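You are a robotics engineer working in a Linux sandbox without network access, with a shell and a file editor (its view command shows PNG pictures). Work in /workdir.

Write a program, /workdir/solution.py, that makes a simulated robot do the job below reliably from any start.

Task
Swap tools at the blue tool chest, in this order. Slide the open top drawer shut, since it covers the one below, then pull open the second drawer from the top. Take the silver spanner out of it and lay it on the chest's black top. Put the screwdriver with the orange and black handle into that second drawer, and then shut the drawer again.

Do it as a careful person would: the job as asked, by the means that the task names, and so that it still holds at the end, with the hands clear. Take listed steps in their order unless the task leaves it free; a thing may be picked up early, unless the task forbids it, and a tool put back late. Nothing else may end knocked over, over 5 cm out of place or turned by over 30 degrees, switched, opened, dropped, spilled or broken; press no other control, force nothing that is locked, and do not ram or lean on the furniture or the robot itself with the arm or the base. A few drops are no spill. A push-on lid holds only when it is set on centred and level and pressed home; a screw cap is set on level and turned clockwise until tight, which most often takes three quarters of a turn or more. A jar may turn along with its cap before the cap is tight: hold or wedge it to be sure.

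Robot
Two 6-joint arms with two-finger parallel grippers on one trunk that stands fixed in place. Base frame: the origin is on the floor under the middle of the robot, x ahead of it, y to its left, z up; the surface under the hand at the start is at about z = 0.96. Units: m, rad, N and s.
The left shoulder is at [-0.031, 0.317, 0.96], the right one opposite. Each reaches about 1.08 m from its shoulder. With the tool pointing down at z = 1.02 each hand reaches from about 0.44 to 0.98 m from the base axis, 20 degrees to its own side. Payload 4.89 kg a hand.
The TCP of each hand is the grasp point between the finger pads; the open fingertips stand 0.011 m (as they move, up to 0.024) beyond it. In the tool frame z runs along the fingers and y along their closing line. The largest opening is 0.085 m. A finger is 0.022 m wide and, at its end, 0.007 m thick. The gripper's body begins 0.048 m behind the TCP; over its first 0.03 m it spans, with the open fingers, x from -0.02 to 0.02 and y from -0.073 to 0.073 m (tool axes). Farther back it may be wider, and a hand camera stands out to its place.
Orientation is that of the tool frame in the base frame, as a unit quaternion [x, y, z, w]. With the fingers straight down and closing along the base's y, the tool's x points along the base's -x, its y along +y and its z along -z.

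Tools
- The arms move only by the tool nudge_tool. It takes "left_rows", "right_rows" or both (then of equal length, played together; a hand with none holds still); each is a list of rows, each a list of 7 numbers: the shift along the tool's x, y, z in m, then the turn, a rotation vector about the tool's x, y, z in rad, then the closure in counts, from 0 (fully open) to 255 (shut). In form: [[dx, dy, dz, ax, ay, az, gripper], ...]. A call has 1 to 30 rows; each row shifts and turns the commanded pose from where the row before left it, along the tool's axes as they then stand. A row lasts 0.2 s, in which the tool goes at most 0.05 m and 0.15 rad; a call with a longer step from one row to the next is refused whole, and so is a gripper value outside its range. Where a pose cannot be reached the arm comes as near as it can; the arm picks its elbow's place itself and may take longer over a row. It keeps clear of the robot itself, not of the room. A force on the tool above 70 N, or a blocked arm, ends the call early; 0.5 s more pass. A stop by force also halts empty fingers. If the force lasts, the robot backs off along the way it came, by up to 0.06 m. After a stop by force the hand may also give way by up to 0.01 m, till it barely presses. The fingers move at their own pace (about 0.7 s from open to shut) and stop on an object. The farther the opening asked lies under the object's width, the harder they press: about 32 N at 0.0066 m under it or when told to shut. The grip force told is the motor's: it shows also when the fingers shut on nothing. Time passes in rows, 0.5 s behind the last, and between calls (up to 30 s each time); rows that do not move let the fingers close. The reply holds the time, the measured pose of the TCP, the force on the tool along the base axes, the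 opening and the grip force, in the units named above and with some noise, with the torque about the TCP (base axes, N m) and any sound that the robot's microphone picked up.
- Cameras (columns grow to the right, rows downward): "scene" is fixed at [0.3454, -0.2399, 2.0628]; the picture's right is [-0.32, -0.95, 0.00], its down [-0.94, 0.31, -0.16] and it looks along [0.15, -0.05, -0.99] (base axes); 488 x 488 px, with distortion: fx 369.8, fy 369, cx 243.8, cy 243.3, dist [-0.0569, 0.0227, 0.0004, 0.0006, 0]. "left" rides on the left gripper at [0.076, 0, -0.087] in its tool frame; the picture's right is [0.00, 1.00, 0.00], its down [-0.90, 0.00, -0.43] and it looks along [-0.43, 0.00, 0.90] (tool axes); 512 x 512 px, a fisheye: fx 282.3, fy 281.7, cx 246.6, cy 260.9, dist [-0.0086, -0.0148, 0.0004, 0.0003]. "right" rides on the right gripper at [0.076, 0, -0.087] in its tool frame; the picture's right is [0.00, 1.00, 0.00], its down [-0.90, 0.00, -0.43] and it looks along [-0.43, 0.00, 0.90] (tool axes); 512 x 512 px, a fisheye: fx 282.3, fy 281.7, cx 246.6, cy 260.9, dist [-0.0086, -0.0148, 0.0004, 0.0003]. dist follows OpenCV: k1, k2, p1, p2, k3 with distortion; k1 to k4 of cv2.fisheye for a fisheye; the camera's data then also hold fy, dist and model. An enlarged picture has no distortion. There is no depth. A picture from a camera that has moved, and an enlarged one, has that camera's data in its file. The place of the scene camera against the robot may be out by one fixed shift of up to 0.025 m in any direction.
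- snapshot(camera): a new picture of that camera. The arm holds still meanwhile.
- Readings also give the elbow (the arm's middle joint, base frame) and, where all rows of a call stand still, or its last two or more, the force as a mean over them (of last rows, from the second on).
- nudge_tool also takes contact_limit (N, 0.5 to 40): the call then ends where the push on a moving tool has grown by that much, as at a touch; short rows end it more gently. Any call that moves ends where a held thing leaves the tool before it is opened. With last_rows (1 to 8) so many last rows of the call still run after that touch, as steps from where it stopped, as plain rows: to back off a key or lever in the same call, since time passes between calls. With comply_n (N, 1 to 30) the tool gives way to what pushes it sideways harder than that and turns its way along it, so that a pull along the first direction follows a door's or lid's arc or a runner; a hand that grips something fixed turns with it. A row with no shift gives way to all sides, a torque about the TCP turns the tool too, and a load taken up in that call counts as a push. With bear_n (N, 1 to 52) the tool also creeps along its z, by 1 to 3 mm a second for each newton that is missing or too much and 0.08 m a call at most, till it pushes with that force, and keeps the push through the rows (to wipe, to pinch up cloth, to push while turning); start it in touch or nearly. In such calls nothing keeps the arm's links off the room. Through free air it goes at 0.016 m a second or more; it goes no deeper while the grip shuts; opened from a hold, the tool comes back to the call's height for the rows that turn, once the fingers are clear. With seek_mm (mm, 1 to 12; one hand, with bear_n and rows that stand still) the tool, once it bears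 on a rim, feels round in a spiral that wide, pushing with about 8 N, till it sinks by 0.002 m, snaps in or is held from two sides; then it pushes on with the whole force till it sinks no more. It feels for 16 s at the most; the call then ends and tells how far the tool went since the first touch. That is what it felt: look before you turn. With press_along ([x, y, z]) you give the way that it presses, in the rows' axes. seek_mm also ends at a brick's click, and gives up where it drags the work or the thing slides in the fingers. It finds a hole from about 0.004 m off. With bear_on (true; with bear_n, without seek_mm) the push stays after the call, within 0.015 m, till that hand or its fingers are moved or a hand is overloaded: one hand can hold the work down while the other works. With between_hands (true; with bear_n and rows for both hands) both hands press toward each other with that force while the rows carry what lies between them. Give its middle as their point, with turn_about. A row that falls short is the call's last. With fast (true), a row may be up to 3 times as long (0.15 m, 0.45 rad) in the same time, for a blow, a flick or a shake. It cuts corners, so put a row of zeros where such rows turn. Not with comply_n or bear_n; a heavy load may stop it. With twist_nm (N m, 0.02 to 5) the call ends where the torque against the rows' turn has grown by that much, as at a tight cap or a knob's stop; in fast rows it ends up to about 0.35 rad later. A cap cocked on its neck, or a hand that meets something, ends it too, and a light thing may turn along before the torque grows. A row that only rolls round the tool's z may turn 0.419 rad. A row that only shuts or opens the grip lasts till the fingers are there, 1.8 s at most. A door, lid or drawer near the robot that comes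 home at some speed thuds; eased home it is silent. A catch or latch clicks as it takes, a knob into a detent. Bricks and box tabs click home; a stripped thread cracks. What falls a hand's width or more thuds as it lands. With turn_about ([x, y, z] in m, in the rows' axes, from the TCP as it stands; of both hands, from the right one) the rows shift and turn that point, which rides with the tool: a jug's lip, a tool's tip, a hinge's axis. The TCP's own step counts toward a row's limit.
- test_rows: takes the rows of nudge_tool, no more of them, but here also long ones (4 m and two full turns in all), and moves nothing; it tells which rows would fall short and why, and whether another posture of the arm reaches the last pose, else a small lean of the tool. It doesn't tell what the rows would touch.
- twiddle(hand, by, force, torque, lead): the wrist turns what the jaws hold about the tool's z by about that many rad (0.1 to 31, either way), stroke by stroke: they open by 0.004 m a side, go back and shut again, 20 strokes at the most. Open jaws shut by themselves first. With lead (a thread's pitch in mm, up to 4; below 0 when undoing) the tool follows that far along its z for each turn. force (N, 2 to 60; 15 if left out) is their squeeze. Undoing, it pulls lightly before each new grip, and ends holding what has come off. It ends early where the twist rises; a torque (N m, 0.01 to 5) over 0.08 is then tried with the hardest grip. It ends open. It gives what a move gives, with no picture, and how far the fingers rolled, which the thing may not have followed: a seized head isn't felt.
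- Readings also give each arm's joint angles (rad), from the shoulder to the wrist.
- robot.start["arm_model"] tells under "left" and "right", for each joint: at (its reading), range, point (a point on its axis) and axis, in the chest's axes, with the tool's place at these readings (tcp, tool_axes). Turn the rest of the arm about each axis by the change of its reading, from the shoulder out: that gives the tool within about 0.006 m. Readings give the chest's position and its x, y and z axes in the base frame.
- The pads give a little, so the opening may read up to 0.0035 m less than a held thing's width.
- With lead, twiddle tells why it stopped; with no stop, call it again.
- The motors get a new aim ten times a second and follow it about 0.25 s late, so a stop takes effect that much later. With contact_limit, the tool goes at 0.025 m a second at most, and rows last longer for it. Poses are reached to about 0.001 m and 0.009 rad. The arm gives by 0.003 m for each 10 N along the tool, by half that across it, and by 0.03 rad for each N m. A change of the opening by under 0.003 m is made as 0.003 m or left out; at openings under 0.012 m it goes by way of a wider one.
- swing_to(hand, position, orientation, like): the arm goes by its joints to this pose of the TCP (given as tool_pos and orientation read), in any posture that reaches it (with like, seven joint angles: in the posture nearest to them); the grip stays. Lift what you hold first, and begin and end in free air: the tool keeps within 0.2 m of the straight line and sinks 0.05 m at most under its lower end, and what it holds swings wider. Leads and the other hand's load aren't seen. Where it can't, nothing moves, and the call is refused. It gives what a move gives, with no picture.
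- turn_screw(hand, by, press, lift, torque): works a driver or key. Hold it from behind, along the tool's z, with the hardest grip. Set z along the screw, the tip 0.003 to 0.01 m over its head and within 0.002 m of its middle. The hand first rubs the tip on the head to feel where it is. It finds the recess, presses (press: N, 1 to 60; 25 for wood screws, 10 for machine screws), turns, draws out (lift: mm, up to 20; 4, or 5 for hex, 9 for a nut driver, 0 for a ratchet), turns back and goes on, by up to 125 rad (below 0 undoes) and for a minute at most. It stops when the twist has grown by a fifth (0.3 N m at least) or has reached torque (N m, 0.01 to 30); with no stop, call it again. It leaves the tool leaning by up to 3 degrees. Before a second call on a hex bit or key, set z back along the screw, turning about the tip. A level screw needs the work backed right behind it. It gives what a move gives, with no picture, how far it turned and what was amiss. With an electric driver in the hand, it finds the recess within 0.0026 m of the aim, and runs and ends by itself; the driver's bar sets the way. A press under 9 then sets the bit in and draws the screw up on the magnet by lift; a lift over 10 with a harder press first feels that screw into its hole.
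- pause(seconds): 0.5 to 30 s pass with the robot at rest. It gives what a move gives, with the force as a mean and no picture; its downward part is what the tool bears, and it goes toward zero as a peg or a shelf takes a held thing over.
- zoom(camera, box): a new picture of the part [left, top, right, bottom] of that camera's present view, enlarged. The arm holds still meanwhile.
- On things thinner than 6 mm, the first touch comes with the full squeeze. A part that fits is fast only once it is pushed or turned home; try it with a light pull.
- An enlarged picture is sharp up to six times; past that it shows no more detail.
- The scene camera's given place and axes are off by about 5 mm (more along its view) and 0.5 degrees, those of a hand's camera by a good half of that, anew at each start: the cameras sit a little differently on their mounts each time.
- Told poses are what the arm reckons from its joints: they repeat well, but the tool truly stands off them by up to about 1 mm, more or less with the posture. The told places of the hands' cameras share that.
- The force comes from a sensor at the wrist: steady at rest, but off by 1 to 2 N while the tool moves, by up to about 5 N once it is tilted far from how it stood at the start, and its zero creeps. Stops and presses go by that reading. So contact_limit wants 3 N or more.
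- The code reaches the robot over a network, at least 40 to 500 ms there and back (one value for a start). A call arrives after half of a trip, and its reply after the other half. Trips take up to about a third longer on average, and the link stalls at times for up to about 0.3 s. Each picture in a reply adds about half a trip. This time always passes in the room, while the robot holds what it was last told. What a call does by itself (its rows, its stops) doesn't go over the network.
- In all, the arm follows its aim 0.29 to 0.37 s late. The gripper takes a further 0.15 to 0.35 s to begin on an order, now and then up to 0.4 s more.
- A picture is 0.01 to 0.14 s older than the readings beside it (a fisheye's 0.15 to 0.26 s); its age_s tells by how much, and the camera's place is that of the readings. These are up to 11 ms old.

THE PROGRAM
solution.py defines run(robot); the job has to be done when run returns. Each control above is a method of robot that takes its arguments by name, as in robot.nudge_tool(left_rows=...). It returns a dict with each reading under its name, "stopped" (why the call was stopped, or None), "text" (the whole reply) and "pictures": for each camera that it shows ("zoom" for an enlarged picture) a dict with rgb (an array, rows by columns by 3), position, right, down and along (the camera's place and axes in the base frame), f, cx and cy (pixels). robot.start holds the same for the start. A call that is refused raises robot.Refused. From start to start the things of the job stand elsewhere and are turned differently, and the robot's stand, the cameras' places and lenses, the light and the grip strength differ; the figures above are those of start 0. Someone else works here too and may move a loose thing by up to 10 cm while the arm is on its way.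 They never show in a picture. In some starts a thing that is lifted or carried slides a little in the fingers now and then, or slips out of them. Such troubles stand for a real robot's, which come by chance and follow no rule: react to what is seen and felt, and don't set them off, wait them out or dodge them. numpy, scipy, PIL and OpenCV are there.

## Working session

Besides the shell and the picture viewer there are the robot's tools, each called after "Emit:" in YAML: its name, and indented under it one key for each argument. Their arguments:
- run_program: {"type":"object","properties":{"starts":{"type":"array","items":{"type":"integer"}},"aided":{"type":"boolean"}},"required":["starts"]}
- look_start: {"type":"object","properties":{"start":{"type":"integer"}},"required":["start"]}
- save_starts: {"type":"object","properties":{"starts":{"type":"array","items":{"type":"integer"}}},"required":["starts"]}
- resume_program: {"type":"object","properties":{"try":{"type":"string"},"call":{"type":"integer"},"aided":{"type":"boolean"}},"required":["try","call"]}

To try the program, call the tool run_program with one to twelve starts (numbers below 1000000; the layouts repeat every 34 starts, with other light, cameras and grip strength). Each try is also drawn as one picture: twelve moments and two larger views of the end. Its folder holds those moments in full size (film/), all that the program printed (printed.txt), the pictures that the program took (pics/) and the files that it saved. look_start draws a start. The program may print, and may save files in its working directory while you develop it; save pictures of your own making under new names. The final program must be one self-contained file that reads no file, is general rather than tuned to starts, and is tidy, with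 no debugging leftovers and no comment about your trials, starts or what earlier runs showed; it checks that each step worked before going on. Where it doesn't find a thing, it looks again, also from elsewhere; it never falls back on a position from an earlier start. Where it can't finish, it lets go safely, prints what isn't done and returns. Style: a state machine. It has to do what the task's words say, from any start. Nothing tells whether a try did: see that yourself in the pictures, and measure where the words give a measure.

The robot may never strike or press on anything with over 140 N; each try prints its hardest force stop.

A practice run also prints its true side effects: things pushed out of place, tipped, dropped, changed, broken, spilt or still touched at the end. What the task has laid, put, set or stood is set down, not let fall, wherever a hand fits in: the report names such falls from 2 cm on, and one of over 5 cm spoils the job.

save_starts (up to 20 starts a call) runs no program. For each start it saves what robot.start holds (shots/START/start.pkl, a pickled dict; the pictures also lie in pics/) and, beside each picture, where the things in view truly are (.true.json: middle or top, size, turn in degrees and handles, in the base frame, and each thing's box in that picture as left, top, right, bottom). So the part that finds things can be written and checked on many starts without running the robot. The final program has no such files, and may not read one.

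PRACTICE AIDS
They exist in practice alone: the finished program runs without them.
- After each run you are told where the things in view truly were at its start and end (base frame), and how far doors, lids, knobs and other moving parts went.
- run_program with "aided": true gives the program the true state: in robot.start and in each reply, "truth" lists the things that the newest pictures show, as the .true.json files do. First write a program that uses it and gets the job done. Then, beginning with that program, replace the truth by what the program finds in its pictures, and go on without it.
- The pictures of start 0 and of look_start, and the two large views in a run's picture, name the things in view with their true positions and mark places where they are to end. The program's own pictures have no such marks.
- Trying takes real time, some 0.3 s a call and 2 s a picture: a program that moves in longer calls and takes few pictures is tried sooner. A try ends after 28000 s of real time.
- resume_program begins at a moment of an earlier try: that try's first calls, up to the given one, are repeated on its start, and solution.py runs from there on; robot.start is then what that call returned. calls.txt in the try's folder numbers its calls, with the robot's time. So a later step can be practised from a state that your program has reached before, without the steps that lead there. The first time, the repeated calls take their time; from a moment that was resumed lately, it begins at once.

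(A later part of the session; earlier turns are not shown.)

View /tmp/sheet0.png

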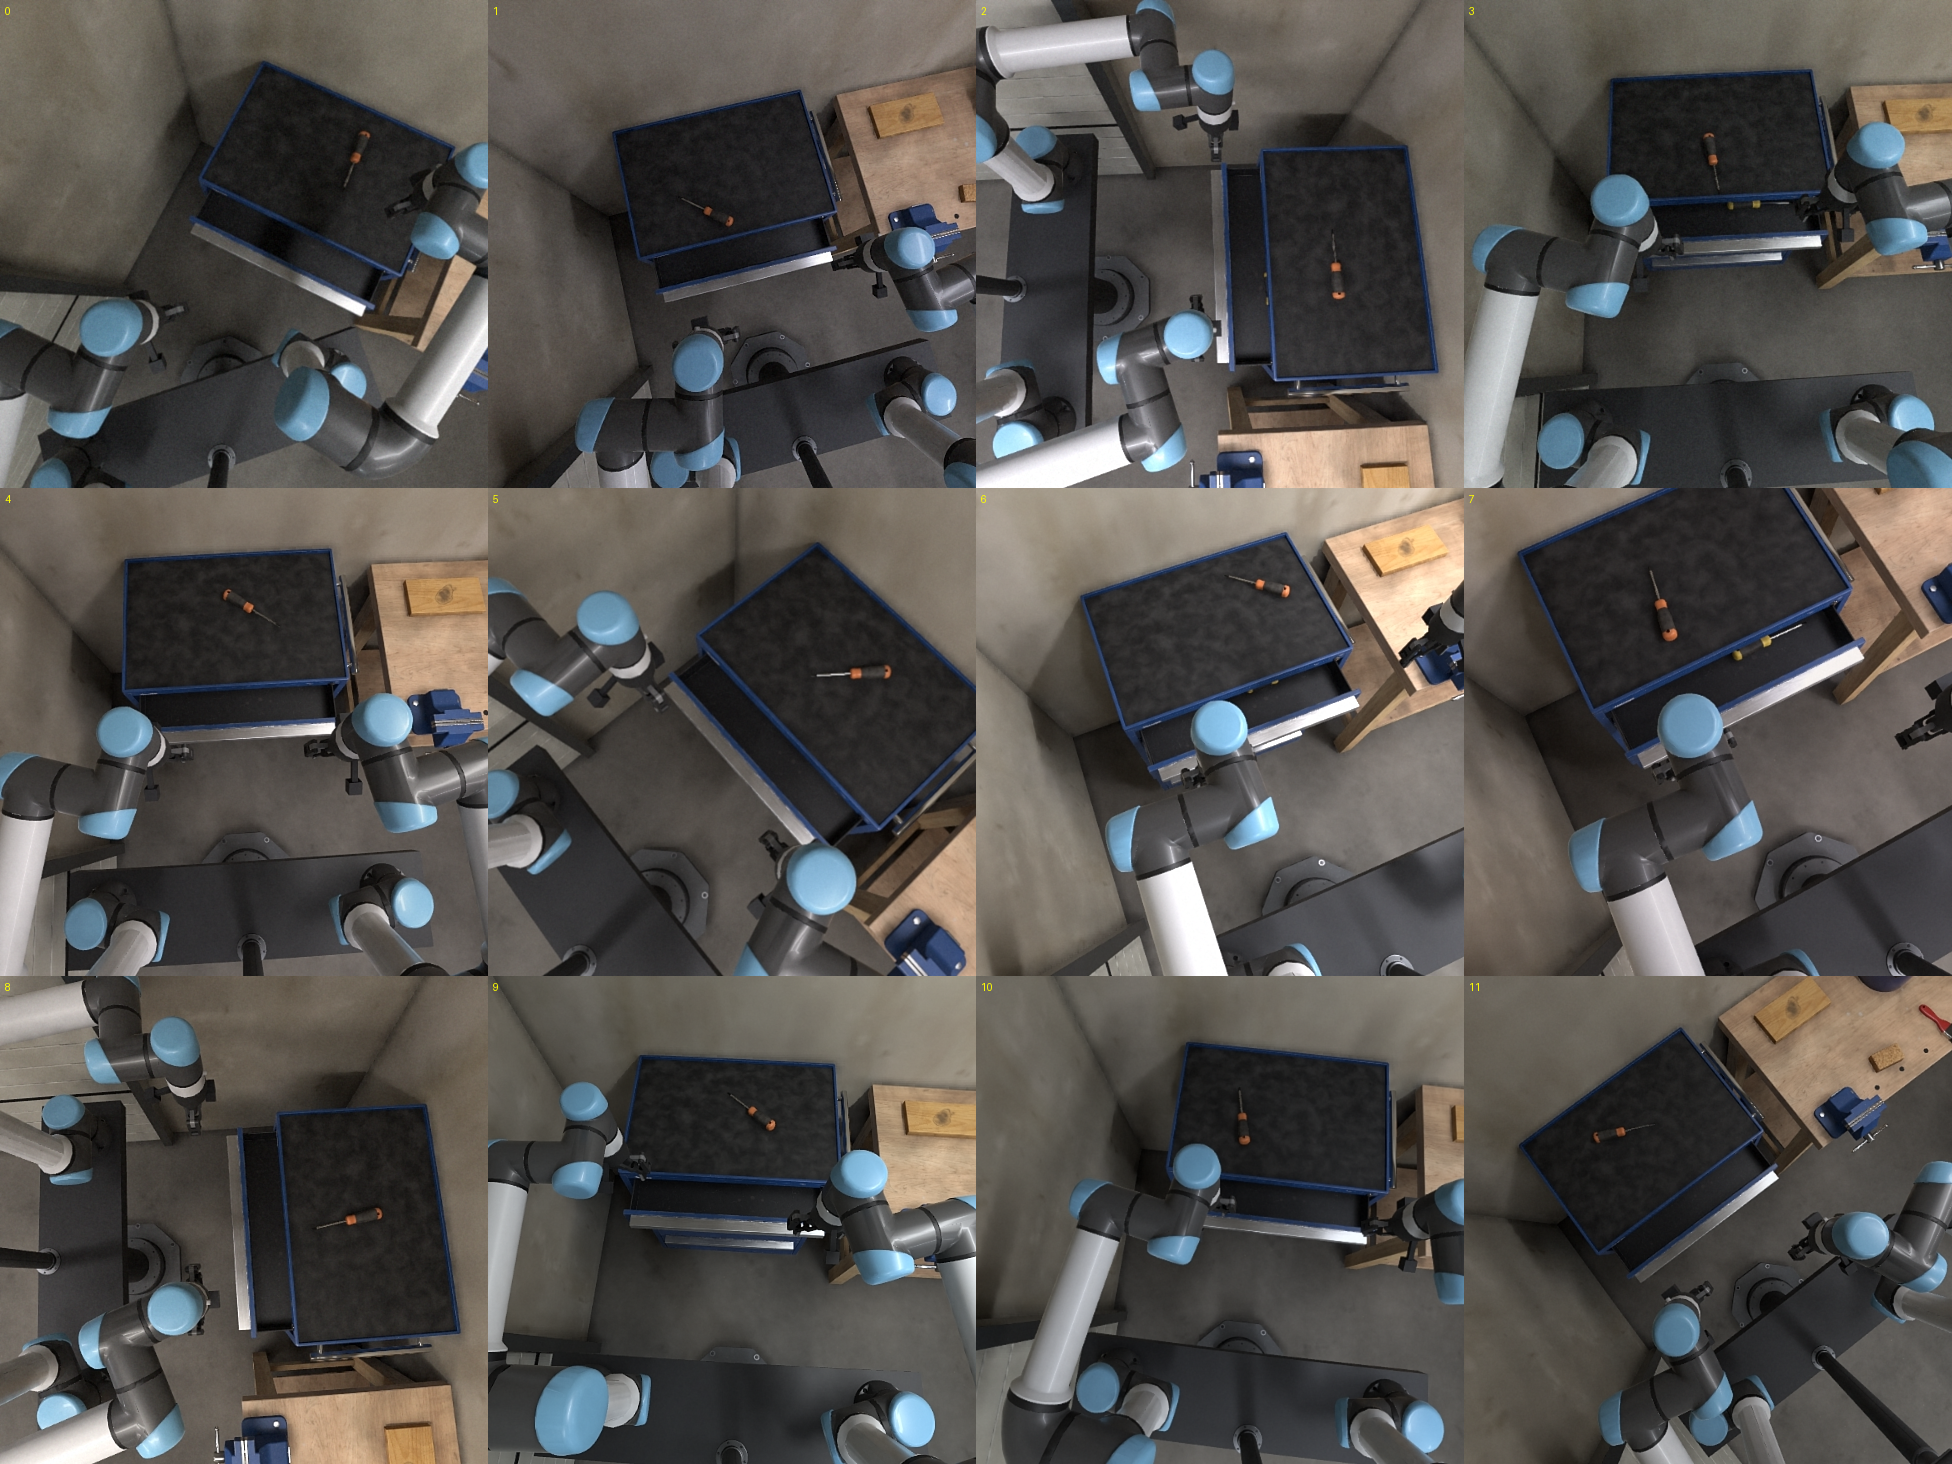

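View /tmp/sheet12.png

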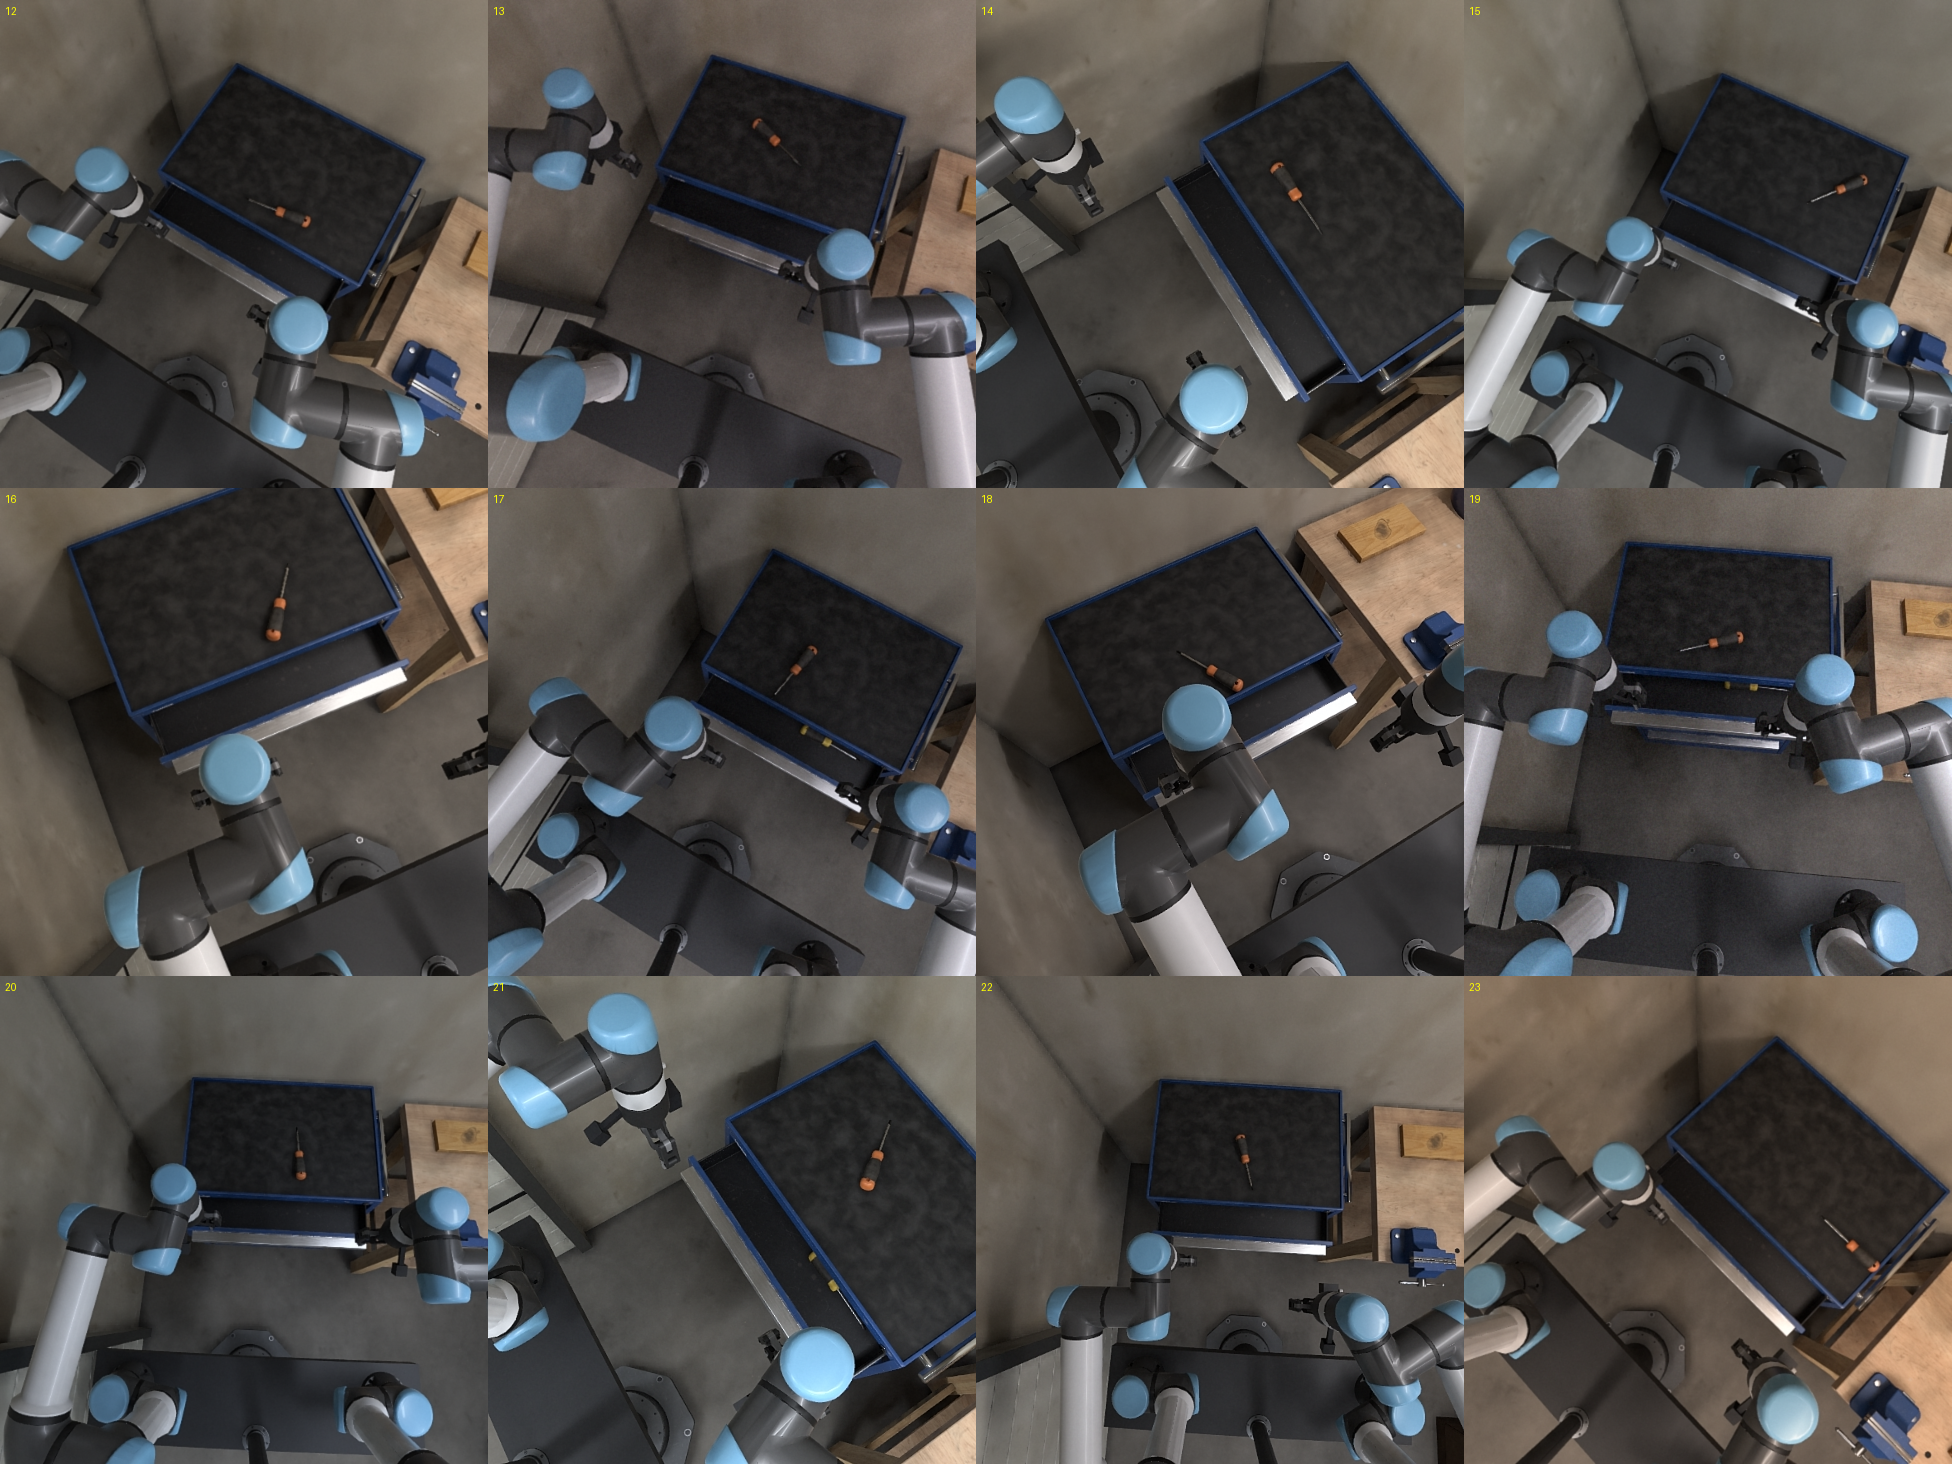

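View /tmp/sheet24.png

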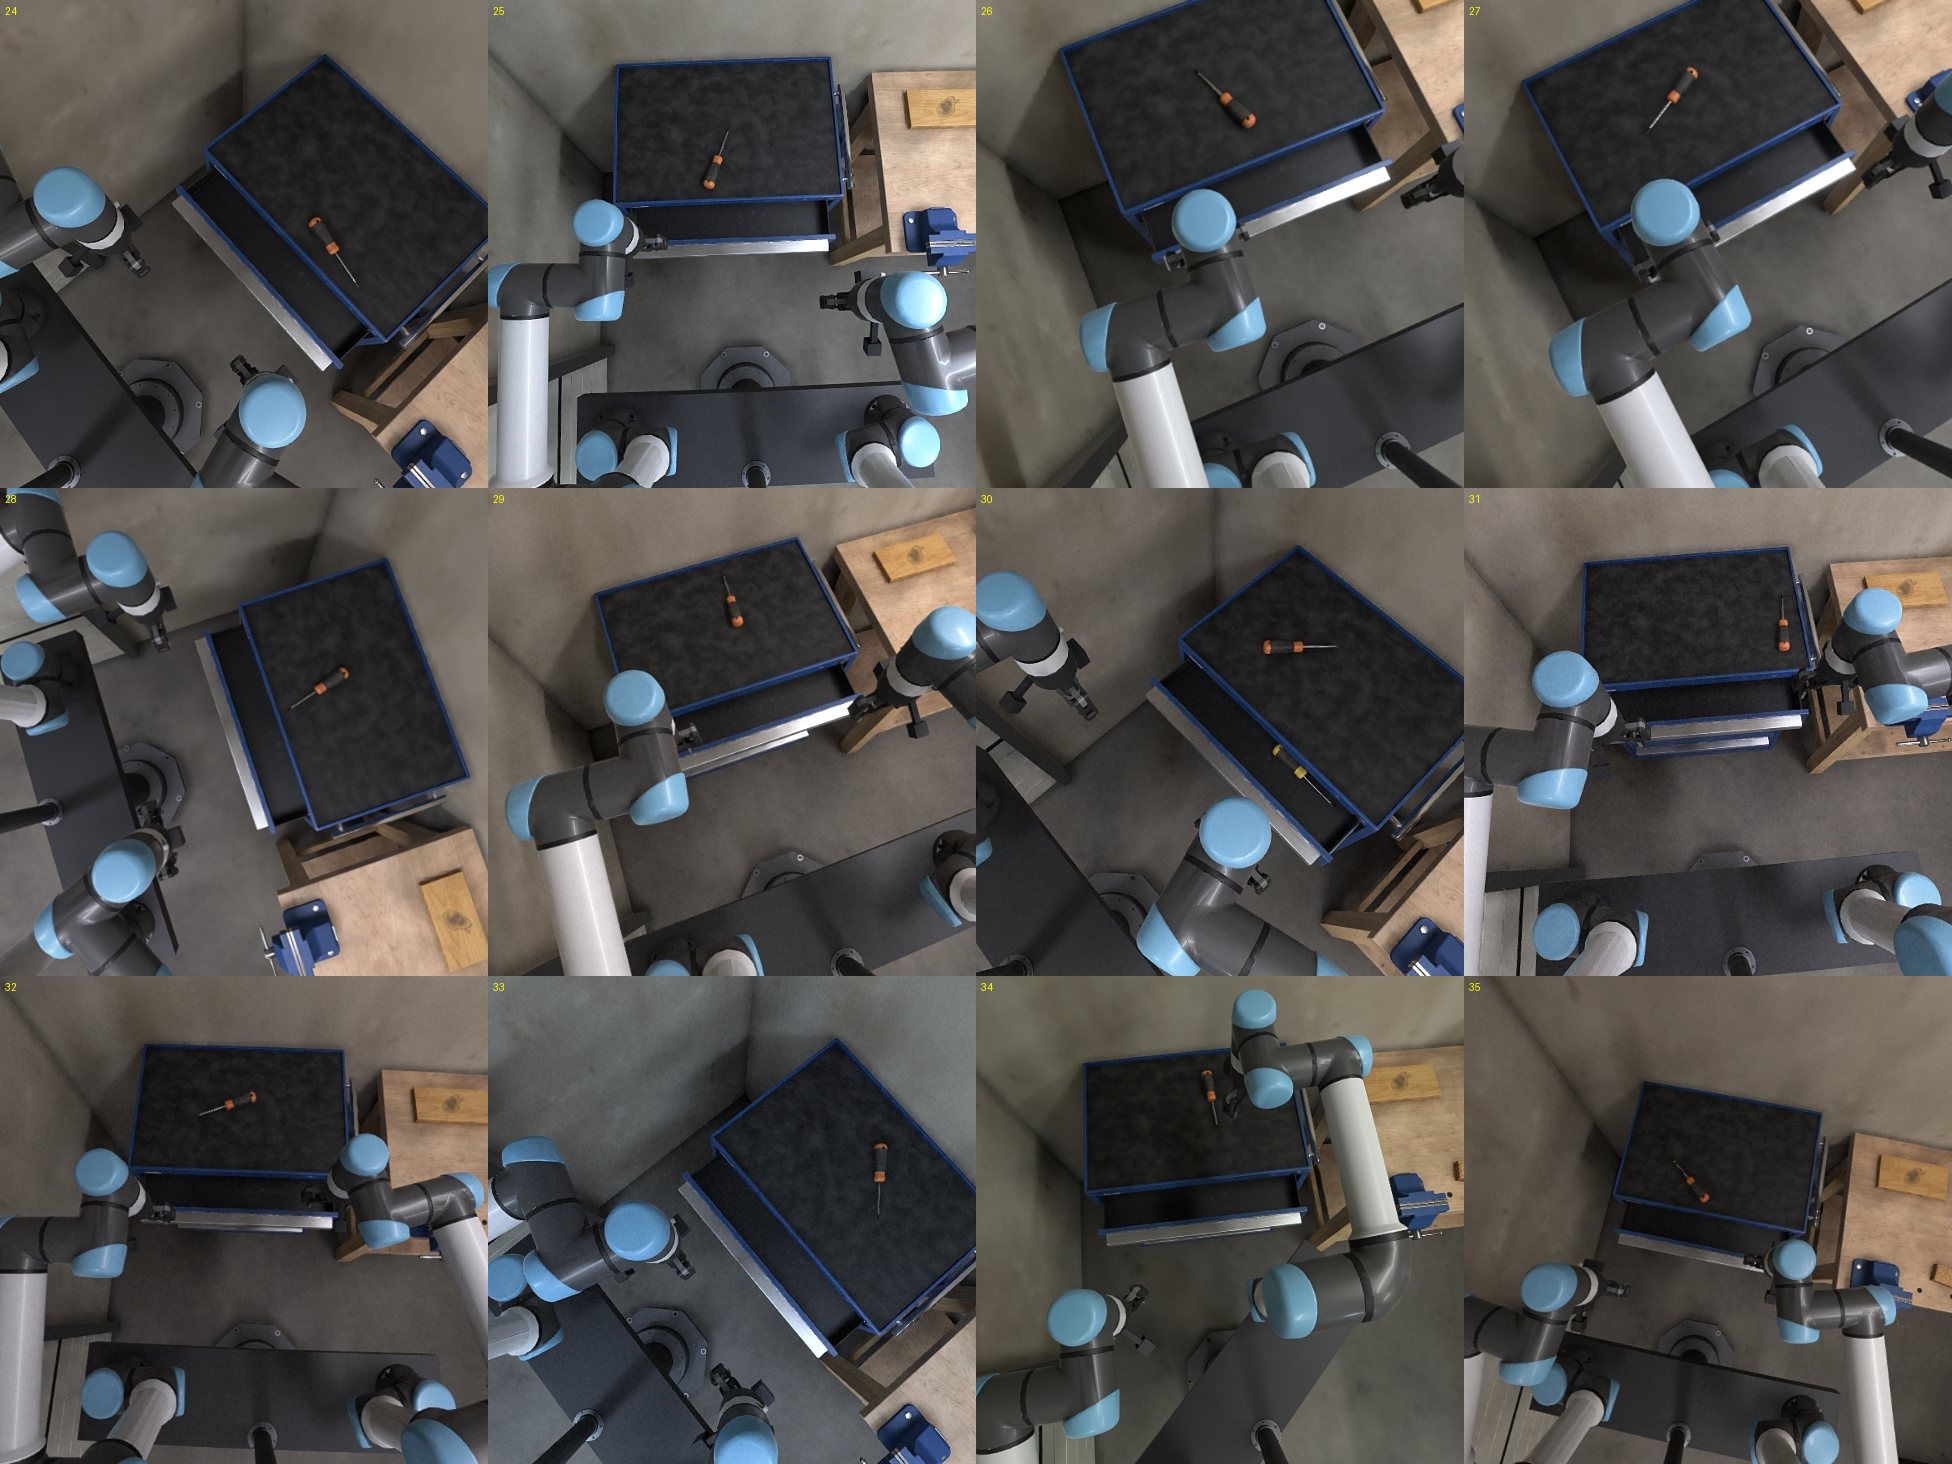

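```bash
cd /workdir; python3 -c "
from PIL import Image, ImageDraw
im=Image.new('RGB',(512*4,512*3))
for i,(s,c) in enumerate([(s,c) for s in (1,2,6,13,22,33) for c in ('right','left')]):
    p=Image.open(f'/workdir/shots/{s}/pics/000_{c}.png').convert('RGB'); ImageDraw.Draw(p).text((5,5),str(s)+c,fill=(255,255,0))
    im.paste(p,((i%4)*512,(i//4)*512))
im.save('/tmp/h.png')
"
```

```text
(no output)
```

View /tmp/h.png

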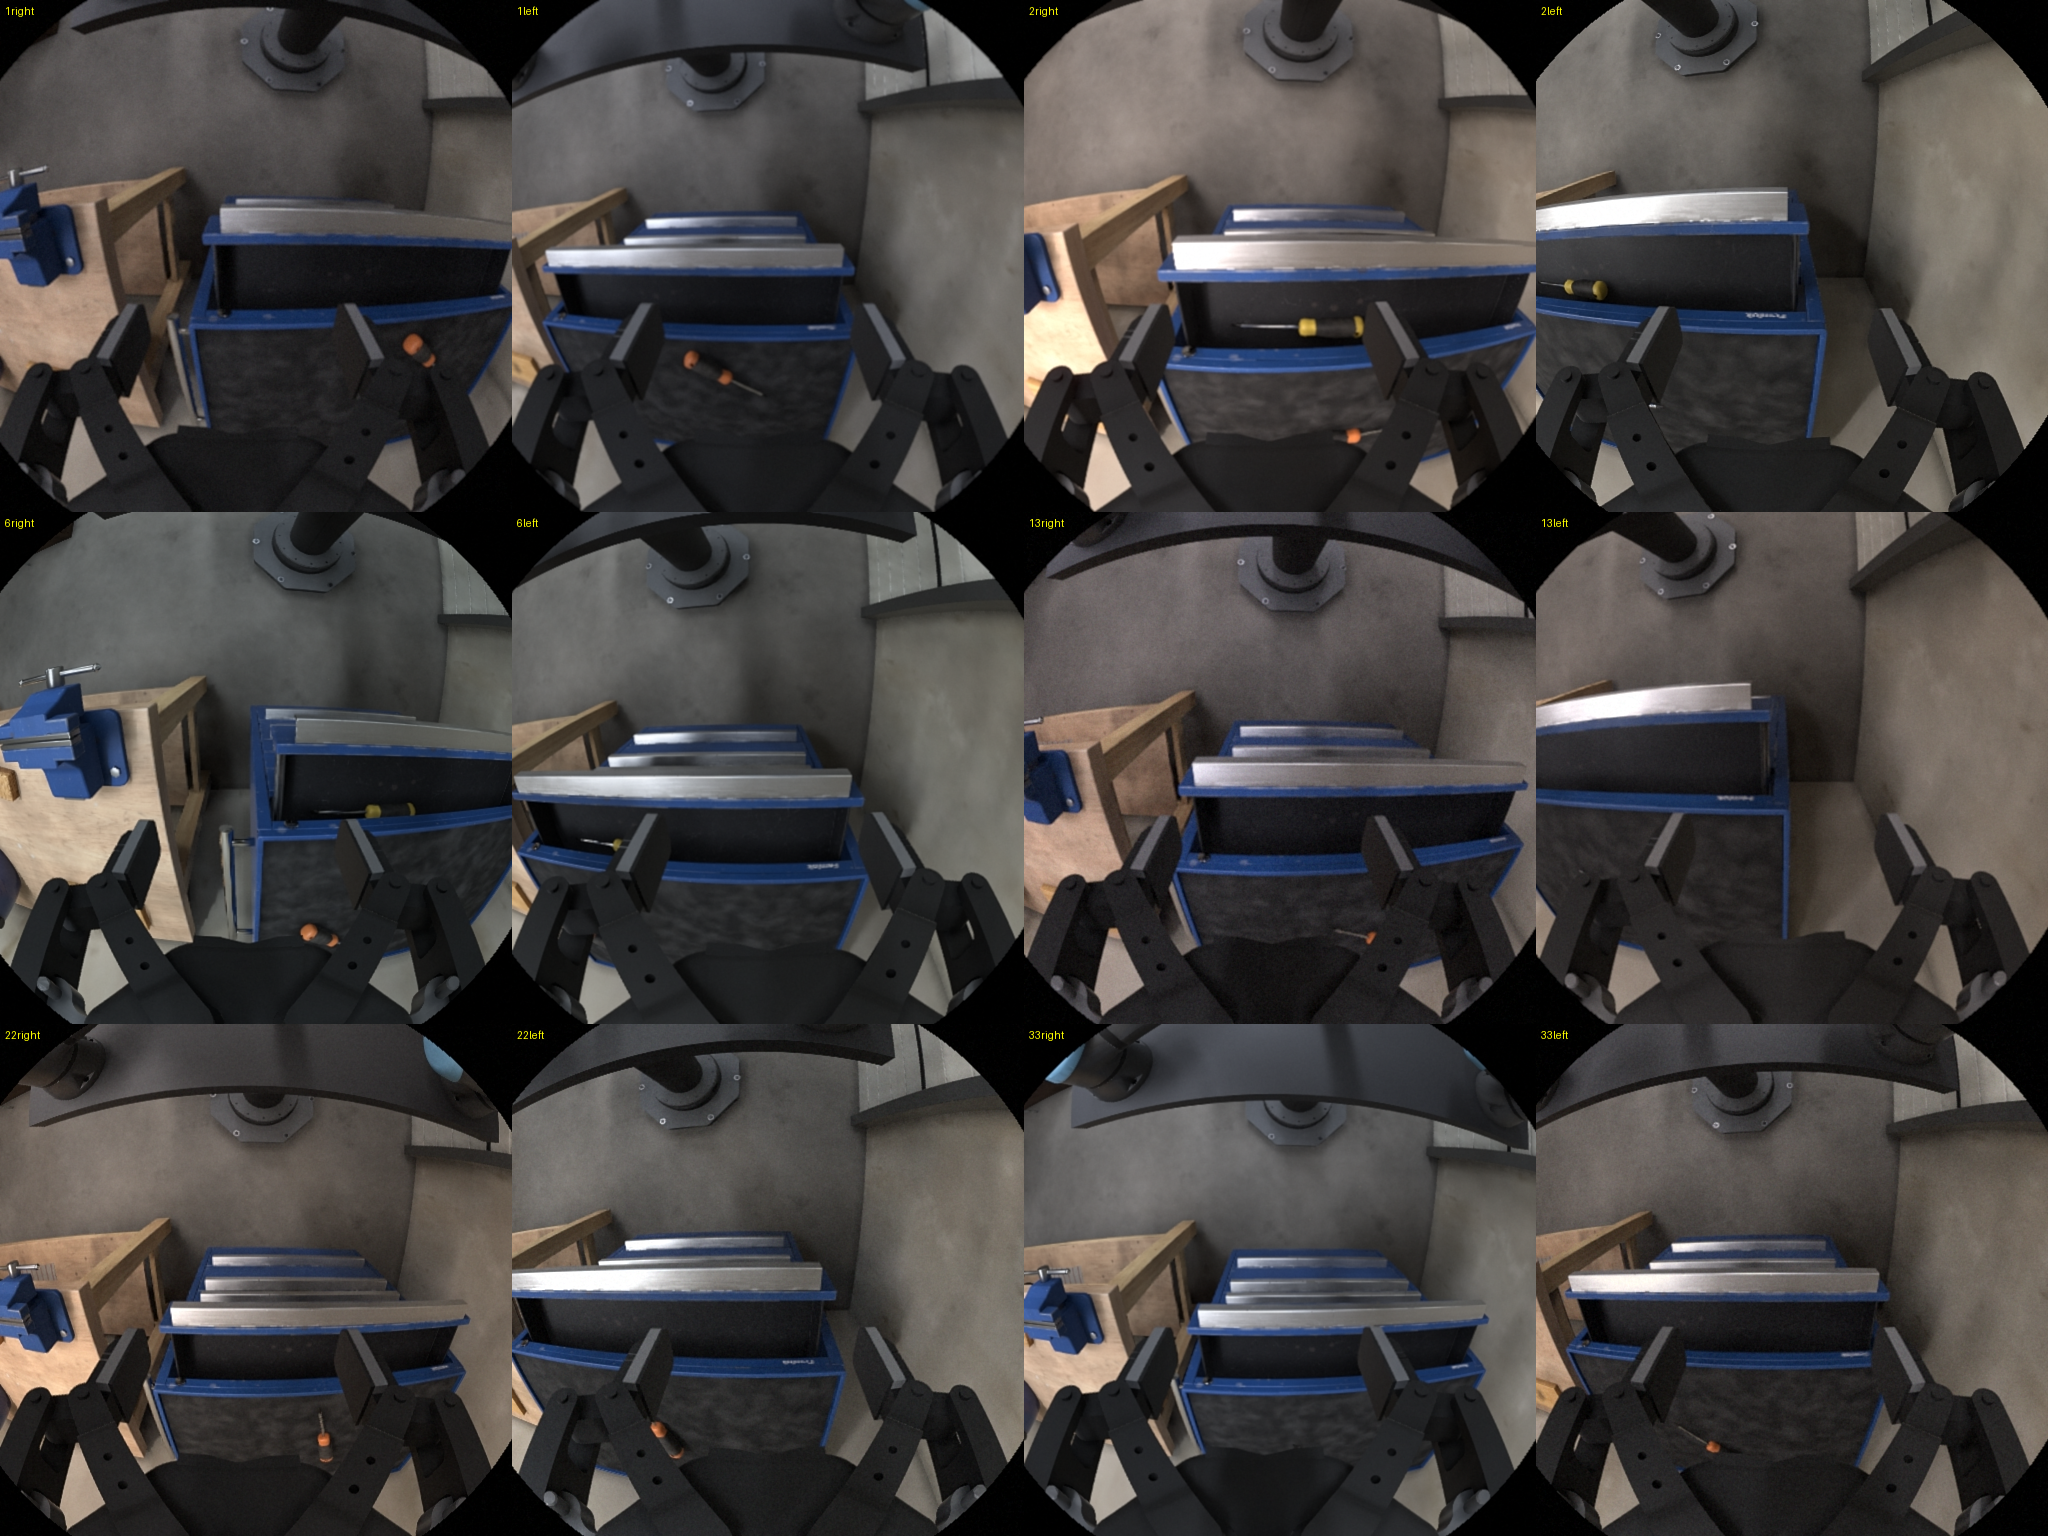

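Emit:
look_start:
  start: 6

```text
clock: 0.0
left_tool_pos: [0.493, 0.2665, 1.177]
left_orientation: [0.0, 1.0, 0.0, 0.001]
left_contact_force: [0.0, 0.0, 0.0]
left_moment: [0.0, 0.0, 0.0]
left_gripper_width: 0.0851
left_grip_force: 0.2
left_joint angles: [0.044, -0.12, 0.0, 1.597, 1.477, 1.571, 0.044]
left_elbow: [0.0091, 0.4151, 1.382]
right_tool_pos: [0.577, -0.2543, 1.1823]
right_orientation: [0.0, 1.0, 0.0, 0.0]
right_contact_force: [0.0, 0.0, 0.0]
right_moment: [0.0, 0.0, 0.0]
right_gripper_width: 0.0851
right_grip_force: 0.0
right_joint angles: [0.061, 0.086, 0.0, 1.381, 1.466, 1.571, 0.061]
right_elbow: [0.096, -0.4111, 1.383]
chest position: [-0.0, 0.0001, 0.9601]
chest axes: [[1.0, -0.0004, 0.0], [0.0004, 1.0, 0.0], [0.0, 0.0, 1.0]]
pictures: runs/003_start6/pics/000_scene.png, runs/003_start6/pics/000_right.png, runs/003_start6/pics/000_left.png
```

```bash
mkdir -p /workdir/dev; cd /workdir/dev; cat > base.py <<'EOF'
import numpy as np, cv2, math
from scipy.spatial.transform import Rotation as Rot

def unit(v):
    v = np.asarray(v, float); return v / np.linalg.norm(v)
def frame(z, x):
    z = unit(z); x = np.asarray(x, float); x = unit(x - z * (x @ z))
    return np.column_stack([x, np.cross(z, x), z])

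class H:
    def __init__(s, robot):
        s.r = robot; s.last = robot.start; s.grip = {'left': 0, 'right': 0}
    def pose(s, h):
        return np.array(s.last[h + '_tool_pos']), Rot.from_quat(s.last[h + '_orientation']).as_matrix()
    def show(s, h, tag=''):
        l = s.last
        print(tag, 't', l['clock'], 'pos', l[h + '_tool_pos'], 'F', l[h + '_contact_force'], 'M', l[h+'_moment'], 'w', l[h + '_gripper_width'], 'gf', l[h + '_grip_force'], 'q', l[h + '_joint angles'], 'stop', l['stopped'])
    def rows(s, p0, R0, p1, R1, g, step=0.04, astep=0.12):
        rv = Rot.from_matrix(R0.T @ R1).as_rotvec()
        n = max(1, int(math.ceil(max(np.linalg.norm(p1 - p0) / step, np.linalg.norm(rv) / astep))))
        out = []; R = R0; dR = Rot.from_rotvec(rv / n).as_matrix()
        for i in range(n):
            out.append([*map(float, R.T @ (p1 - p0) / n), *map(float, rv / n), int(g)]); R = R @ dR
        return out
    def move(s, h, p, R=None, g=None, step=0.04, astep=0.12, tag='move', **kw):
        p0, R0 = s.pose(h)
        if R is None: R = R0
        if g is not None: s.grip[h] = g
        rows = s.rows(p0, R0, np.asarray(p, float), R, s.grip[h], step, astep)
        for i in range(0, len(rows), 30):
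            s.last = s.r.nudge_tool(**{h + '_rows': rows[i:i + 30]}, **kw)
            if s.last['stopped']: break
        s.show(h, tag + ' ->' + str(np.round(p, 4)))
        return s.last
    def close(s, h, g):
        s.grip[h] = g
        s.last = s.r.nudge_tool(**{h + '_rows': [[0, 0, 0, 0, 0, 0, g]]}); s.show(h, 'grip %d' % g)
        return s.last
EOF
cat > e1.py <<'EOF'
def run(robot):
    h = H(robot)
    r = h.move('right', [0.42, -0.1, 1.1])
    print(r.keys(), r['pictures'].keys()); print(r['text'])
    # tool tilted forward, camera on top
    h.move('right', [0.40, -0.1, 1.0], frame([1, 0, -1], [0, 0, -1]))
    robot.snapshot(camera='right')
    h.move('right', [0.40, -0.1, 0.9], frame([1, 0, -0.3], [0, 0, -1]))
    robot.snapshot(camera='right')
    r = h.move('right', [0.45, -0.29, 0.88], frame([1, 1, -0.5], [0, 0, -1]))
    robot.snapshot(camera='right')
    r = robot.zoom(camera='right', box=[156, 156, 356, 356])
    print({k: v for k, v in r['pictures']['zoom'].items() if k != 'rgb'}, r['pictures']['zoom']['rgb'].shape); print(r['text'])
    t = robot.test_rows(right_rows=[[0, 0, -0.3, 0, 0, 0, 0], [0, 0.9, 0, 0, 0, 0, 0]]); print(t)
    robot.snapshot(camera='scene')
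EOF
cat base.py e1.py > ../solution.py
cat > kin.py <<'EOF'
import numpy as np, pickle
from scipy.spatial.transform import Rotation as Rot
d=pickle.load(open('/workdir/shots/1/start.pkl','rb'))
for side in ('left','right'):
    m=d['arm_model'][side]
    P=np.array(m['point']);A=np.array(m['axis']);at=np.array(m['at'])
    # zero configuration
    T=np.eye(4);
    for i in range(7):
        print(side,i,np.round(T[:3,:3]@P[i]+T[:3,3],4),np.round(T[:3,:3]@A[i],4),m['range'][i])
        if i==2: continue
        R=Rot.from_rotvec(A[i]/np.linalg.norm(A[i])*(-at[i])).as_matrix();M=np.eye(4);M[:3,:3]=R;M[:3,3]=P[i]-R@P[i];T=T@M
    print('tcp',T[:3,:3]@m['tcp']+T[:3,3], np.round(T[:3,:3]@np.array(m['tool_axes']).T,3), np.round(T[:3,:3]@np.array(m['tool_axes']),3))
EOF
python3 kin.py
```

```text
left 0 [0.06 0.42 0.  ] [ 0.  0. -1.] [-2.96706, 2.96706]
left 1 [0.06  0.282 0.   ] [-0.  1.  0.] [-1.65806, 1.95477]
left 2 [0.06  0.282 0.   ] [0. 0. 0.] [0.0, 0.0]
left 3 [0.06  0.413 0.425] [-0.  1.  0.] [0.03491, 2.86234]
left 4 [0.06   0.413  0.8171] [ 0. -1. -0.] [-1.15192, 4.76475]
left 5 [0.0599 0.286  0.8171] [ 1.  0. -0.] [-2.96706, 2.96706]
left 6 [0.16   0.1861 0.8171] [-0.e+00  1.e+00  1.e-04] [-3.05433, 3.05433]
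tcp [0.15995973 0.04396143 0.81714069] [[-1. -0.  0.]
 [-0.  0. -1.]
 [ 0. -1. -0.]] [[-1.    -0.     0.001]
 [-0.001  0.    -1.   ]
 [ 0.    -1.    -0.   ]]
right 0 [ 0.06 -0.42  0.  ] [0. 0. 1.] [-2.96706, 2.96706]
right 1 [ 0.06   -0.2821  0.    ] [0. 1. 0.] [-1.65806, 1.95477]
right 2 [ 0.06   -0.2821  0.    ] [0. 0. 0.] [0.0, 0.0]
right 3 [ 0.06  -0.413  0.425] [0. 1. 0.] [0.03491, 2.86234]
right 4 [ 0.06  -0.413  0.817] [-0. -1. -0.] [-1.15192, 4.76475]
right 5 [ 0.0599 -0.286   0.817 ] [-1.e+00  0.e+00  1.e-04] [-2.96706, 2.96706]
right 6 [ 0.1599 -0.186   0.817 ] [1.e-04 1.e+00 0.e+00] [-3.05433, 3.05433]
tcp [ 0.1600065  -0.04391673  0.81701857] [[-1.  0.  0.]
 [ 0.  0.  1.]
 [ 0.  1.  0.]] [[-1.     0.     0.002]
 [ 0.002 -0.     1.   ]
 [ 0.     1.    -0.   ]]
```

Emit:
run_program:
  starts: [1]
  aided: true

```text
start 1: the program ran to its end; ended at 10 s after 10 calls; force stops 0; side effects: none; picture: runs/004_start1/film.png
truly, at the start (base frame, m): top tool chest drawer middle [0.699, 0.05, 0.872], slid to 0.12 (shut 0.0, open 0.375); tool chest top top [0.918, 0.05, 0.96], turned -90.0 degrees; cross screwdriver middle [0.8, 0.14, 0.975], turned 50.0 degrees; vice jaw middle [0.532, -0.58, 0.95], slid to -0.0 (shut 0.0, open 0.08)
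truly, at the end (base frame, m): top tool chest drawer middle [0.699, 0.05, 0.872], slid to 0.12 (shut 0.0, open 0.375); second tool chest drawer middle [0.819, 0.05, 0.779], slid to 0.0 (shut 0.0, open 0.375); tool chest top top [0.918, 0.05, 0.96], turned -90.0 degrees; cross screwdriver middle [0.8, 0.14, 0.975], turned 50.0 degrees; vice screw bar middle [0.458, -0.58, 0.926], turned to -0.0 degrees (shut 0.0, open 200.0); vice jaw middle [0.532, -0.58, 0.95], slid to -0.0 (shut 0.0, open 0.08)
truly, parts that move: top tool chest drawer slides from 0 (shut) to 375 (open) mm: 120 at the start, 120 to 120 on the way, 120 at the end; vice jaw slides from 0 (shut) to 80 (open) mm: -0 at the start, -0 to -0 on the way, -0 at the end; second tool chest drawer slides from 0 (shut) to 375 (open) mm: 0 at the start, 0 to 0 on the way, 0 at the end; vice screw bar turns from 0 (shut) to 200 (open) degrees: -0 at the start, -0 to -0 on the way, -0 at the end
oint angles: [0.447, -0.063, 0.0, 1.742, 1.679, 1.573, 0.449]
right_elbow: [0.033, -0.4251, 1.384]
right joints allow a turn about the tool's z of: [2.618, -3.491]
chest position: [-0.0001, 0.0, 0.9601]
chest axes: [[1.0, 0.0, 0.0], [0.0, 1.0, 0.0001], [0.0, -0.0001, 1.0]]
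move ->[ 0.4 -0.1  1. ] t 4.0 pos [0.4005, -0.0991, 1.0007] F [2.4, 1.3, -0.2] M [-0.13, 0.27, -0.08] w 0.0853 gf 0.1 q [0.703, -0.059, 0.0, 2.398, 2.991, 2.04, 0.543] stop None
move ->[ 0.4 -0.1  0.9] t 6.3 pos [0.3997, -0.1005, 0.9004] F [4.5, 2.7, -0.2] M [-0.06, 0.2, -0.28] w 0.0853 gf 0.1 q [0.836, 0.757, 0.0, 2.443, 4.356, 2.36, 0.304] stop None
move ->[ 0.45 -0.29  0.88] t 8.2 pos [0.4148, -0.1542, 0.8947] F [4.7, 3.3, -0.2] M [-0.1, 0.23, -0.23] w 0.0853 gf 0.0 q [0.468, 0.855, 0.0, 2.648, 4.761, 1.808, 0.07] stop None
{'position': array([ 0.313 , -0.1777,  0.8485]), 'right': array([-0.2191,  0.9757, -0.0072]), 'down': array([-0.138 , -0.0238,  0.9901]), 'along': array([0.9659, 0.218 , 0.1399]), 'f': 650.3, 'cx': 229.5, 'cy': 269.5, 'age_s': 0.232} (512, 512, 3)
2.30 times; it has an f, cx and cy of its own
{'stopped': None, 'text': 'right hand would fall short: row 1, 2 (row 1: joint 4 at its end (1 is at the shoulder); short by 0.29 m and 0.0 rad; no clear posture reaches the last pose from here)', 'right hand would fall short': 'row 1, 2 (row 1: joint 4 at its end (1 is at the shoulder); short by 0.29 m and 0.0 rad; no clear posture reaches the last pose from here)', 'truth': [{'name': 'top tool chest drawer', 'centre': [0.699, 0.05, 0.872], 'handles': [[0.536, 0.05, 0.912]], 'moves': 'slides', 'axis': [-1.0, 0.0, 0.0], 'now': 0.12, 'shut_open': [0.0, 0.375]}, {'name': 'second tool chest drawer', 'centre': [0.819, 0.05, 0.779], 'handles': [[0.656, 0.05, 0.819]], 'moves': 'slides', 'axis': [-1.0, 0.0, 0.0], 'now': 0.0, 'shut_open': [0.0, 0.375]}, {'name': 'tool chest top', 'top': [0.918, 0.05, 0.96], 'size': [0.656, 0.436], 'yaw': -90.0}, {'name': 'cross screwdriver', 'centre': [0.8, 0.14, 0.975], 'size': [0.204, 0.034, 0.031], 'yaw': 50.0, 'tilt': 0, 'foot_top_z':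 [0.96, 0.991], 'handles': [[0.764, 0.097, 0.975]]}, {'name': 'vice screw bar', 'centre': [0.458, -0.58, 0.926], 'handles': [[0.456, -0.58, 0.926]], 'moves': 'turns', 'axis': [-1.0, 0.0, 0.0], 'pivot': [0.474, -0.58, 0.926], 'now': -0.0, 'shut_open': [0.0, 200.0]}, {'name': 'vice jaw', 'centre': [0.532, -0.58, 0.95], 'moves': 'slides', 'axis': [-1.0, 0.0, 0.0], 'now': -0.0, 'shut_open': [0.0, 0.08]}], 'pictures': {}}
```

```bash
cd /workdir; cat runs/004_start1/printed.txt | head -60; cat runs/004_start1/calls.txt; ls runs/004_start1 runs/004_start1/pics; cat > dev/sheet.py <<'EOF'
import sys
from PIL import Image, ImageDraw
out=sys.argv[1]; cols=int(sys.argv[2]); fs=sys.argv[3:]
S=512
im=Image.new('RGB',(S*cols,S*((len(fs)+cols-1)//cols)))
for i,f in enumerate(fs):
    p=Image.open(f).convert('RGB'); p.thumbnail((S,S)); ImageDraw.Draw(p).text((5,5),f[-40:],fill=(255,255,0))
    im.paste(p,((i%cols)*S,(i//cols)*S))
im.save(out)
EOF
python3 dev/sheet.py /tmp/a.png 3 $(ls runs/004_start1/pics/*.png | tail -6)
```

```text
move ->[ 0.42 -0.1   1.1 ] t 1.8 pos [0.4197, -0.0996, 1.0992] F [0.1, -0.6, 0.2] M [0.08, 0.01, 0.01] w 0.0853 gf 0.0 q [0.447, -0.063, 0.0, 1.742, 1.679, 1.573, 0.449] stop None
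dict_keys(['stopped', 'text', 'clock', 'left_tool_pos', 'left_orientation', 'left_contact_force', 'left_moment', 'left_gripper_width', 'left_grip_force', 'left_joint angles', 'left_elbow', 'right_tool_pos', 'right_orientation', 'right_contact_force', 'right_moment', 'right_gripper_width', 'right_grip_force', 'right_joint angles', 'right_elbow', "right joints allow a turn about the tool's z of", 'chest position', 'chest axes', 'truth', 'pictures']) dict_keys([])
clock: 1.8
left_tool_pos: [0.4312, 0.1965, 1.265]
left_orientation: [0.0, 1.0, 0.0, 0.0]
left_contact_force: [0.0, -0.2, -0.1]
left_moment: [0.04, 0.0, 0.01]
left_gripper_width: 0.0853
left_grip_force: 0.0
left_joint angles: [0.227, -0.14, 0.0, 1.382, 1.243, 1.571, 0.227]
left_elbow: [0.001, 0.4259, 1.3809]
right_tool_pos: [0.4197, -0.0996, 1.0992]
right_orientation: [0.001, 1.0, -0.002, 0.0]
right_contact_force: [0.1, -0.6, 0.2]
right_moment: [0.08, 0.01, 0.01]
right_gripper_width: 0.0853
right_grip_force: 0.0
right_joint angles: [0.447, -0.063, 0.0, 1.742, 1.679, 1.573, 0.449]
right_elbow: [0.033, -0.4251, 1.384]
right joints allow a turn about the tool's z of: [2.618, -3.491]
chest position: [-0.0001, 0.0, 0.9601]
chest axes: [[1.0, 0.0, 0.0], [0.0, 1.0, 0.0001], [0.0, -0.0001, 1.0]]
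move ->[ 0.4 -0.1  1. ] t 4.0 pos [0.4005, -0.0991, 1.0007] F [2.4, 1.3, -0.2] M [-0.13, 0.27, -0.08] w 0.0853 gf 0.1 q [0.703, -0.059, 0.0, 2.398, 2.991, 2.04, 0.543] stop None
move ->[ 0.4 -0.1  0.9] t 6.3 pos [0.3997, -0.1005, 0.9004] F [4.5, 2.7, -0.2] M [-0.06, 0.2, -0.28] w 0.0853 gf 0.1 q [0.836, 0.757, 0.0, 2.443, 4.356, 2.36, 0.304] stop None
move ->[ 0.45 -0.29  0.88] t 8.2 pos [0.4148, -0.1542, 0.8947] F [4.7, 3.3, -0.2] M [-0.1, 0.23, -0.23] w 0.0853 gf 0.0 q [0.468, 0.855, 0.0, 2.648, 4.761, 1.808, 0.07] stop None
{'position': array([ 0.313 , -0.1777,  0.8485]), 'right': array([-0.2191,  0.9757, -0.0072]), 'down': array([-0.138 , -0.0238,  0.9901]), 'along': array([0.9659, 0.218 , 0.1399]), 'f': 650.3, 'cx': 229.5, 'cy': 269.5, 'age_s': 0.232} (512, 512, 3)
2.30 times; it has an f, cx and cy of its own
{'stopped': None, 'text': 'right hand would fall short: row 1, 2 (row 1: joint 4 at its end (1 is at the shoulder); short by 0.29 m and 0.0 rad; no clear posture reaches the last pose from here)', 'right hand would fall short': 'row 1, 2 (row 1: joint 4 at its end (1 is at the shoulder); short by 0.29 m and 0.0 rad; no clear posture reaches the last pose from here)', 'truth': [{'name': 'top tool chest drawer', 'centre': [0.699, 0.05, 0.872], 'handles': [[0.536, 0.05, 0.912]], 'moves': 'slides', 'axis': [-1.0, 0.0, 0.0], 'now': 0.12, 'shut_open': [0.0, 0.375]}, {'name': 'second tool chest drawer', 'centre': [0.819, 0.05, 0.779], 'handles': [[0.656, 0.05, 0.819]], 'moves': 'slides', 'axis': [-1.0, 0.0, 0.0], 'now': 0.0, 'shut_open': [0.0, 0.375]}, {'name': 'tool chest top', 'top': [0.918, 0.05, 0.96], 'size': [0.656, 0.436], 'yaw': -90.0}, {'name': 'cross screwdriver', 'centre': [0.8, 0.14, 0.975], 'size': [0.204, 0.034, 0.031], 'yaw': 50.0, 'tilt': 0, 'foot_top_z':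 [0.96, 0.991], 'handles': [[0.764, 0.097, 0.975]]}, {'name': 'vice screw bar', 'centre': [0.458, -0.58, 0.926], 'handles': [[0.456, -0.58, 0.926]], 'moves': 'turns', 'axis': [-1.0, 0.0, 0.0], 'pivot': [0.474, -0.58, 0.926], 'now': -0.0, 'shut_open': [0.0, 200.0]}, {'name': 'vice jaw', 'centre': [0.532, -0.58, 0.95], 'moves': 'slides', 'axis': [-1.0, 0.0, 0.0], 'now': -0.0, 'shut_open': [0.0, 0.08]}], 'pictures': {}}
1 1.8 s nudge_tool
2 4.0 s nudge_tool
3 4.3 s snapshot
4 6.3 s nudge_tool
5 6.6 s snapshot
6 8.2 s nudge_tool
7 8.5 s snapshot
8 8.9 s zoom
9 9.3 s test_rows
10 9.6 s snapshot
runs/004_start1:
calls.txt
film
film.png
pics
printed.txt
solution.py

runs/004_start1/pics:
000_left.json
000_left.png
000_right.json
000_right.png
000_scene.json
000_scene.png
003_right.json
003_right.png
006_right.json
006_right.png
008_right.json
008_right.png
009_zoom.json
009_zoom.png
011_scene.json
011_scene.png
```

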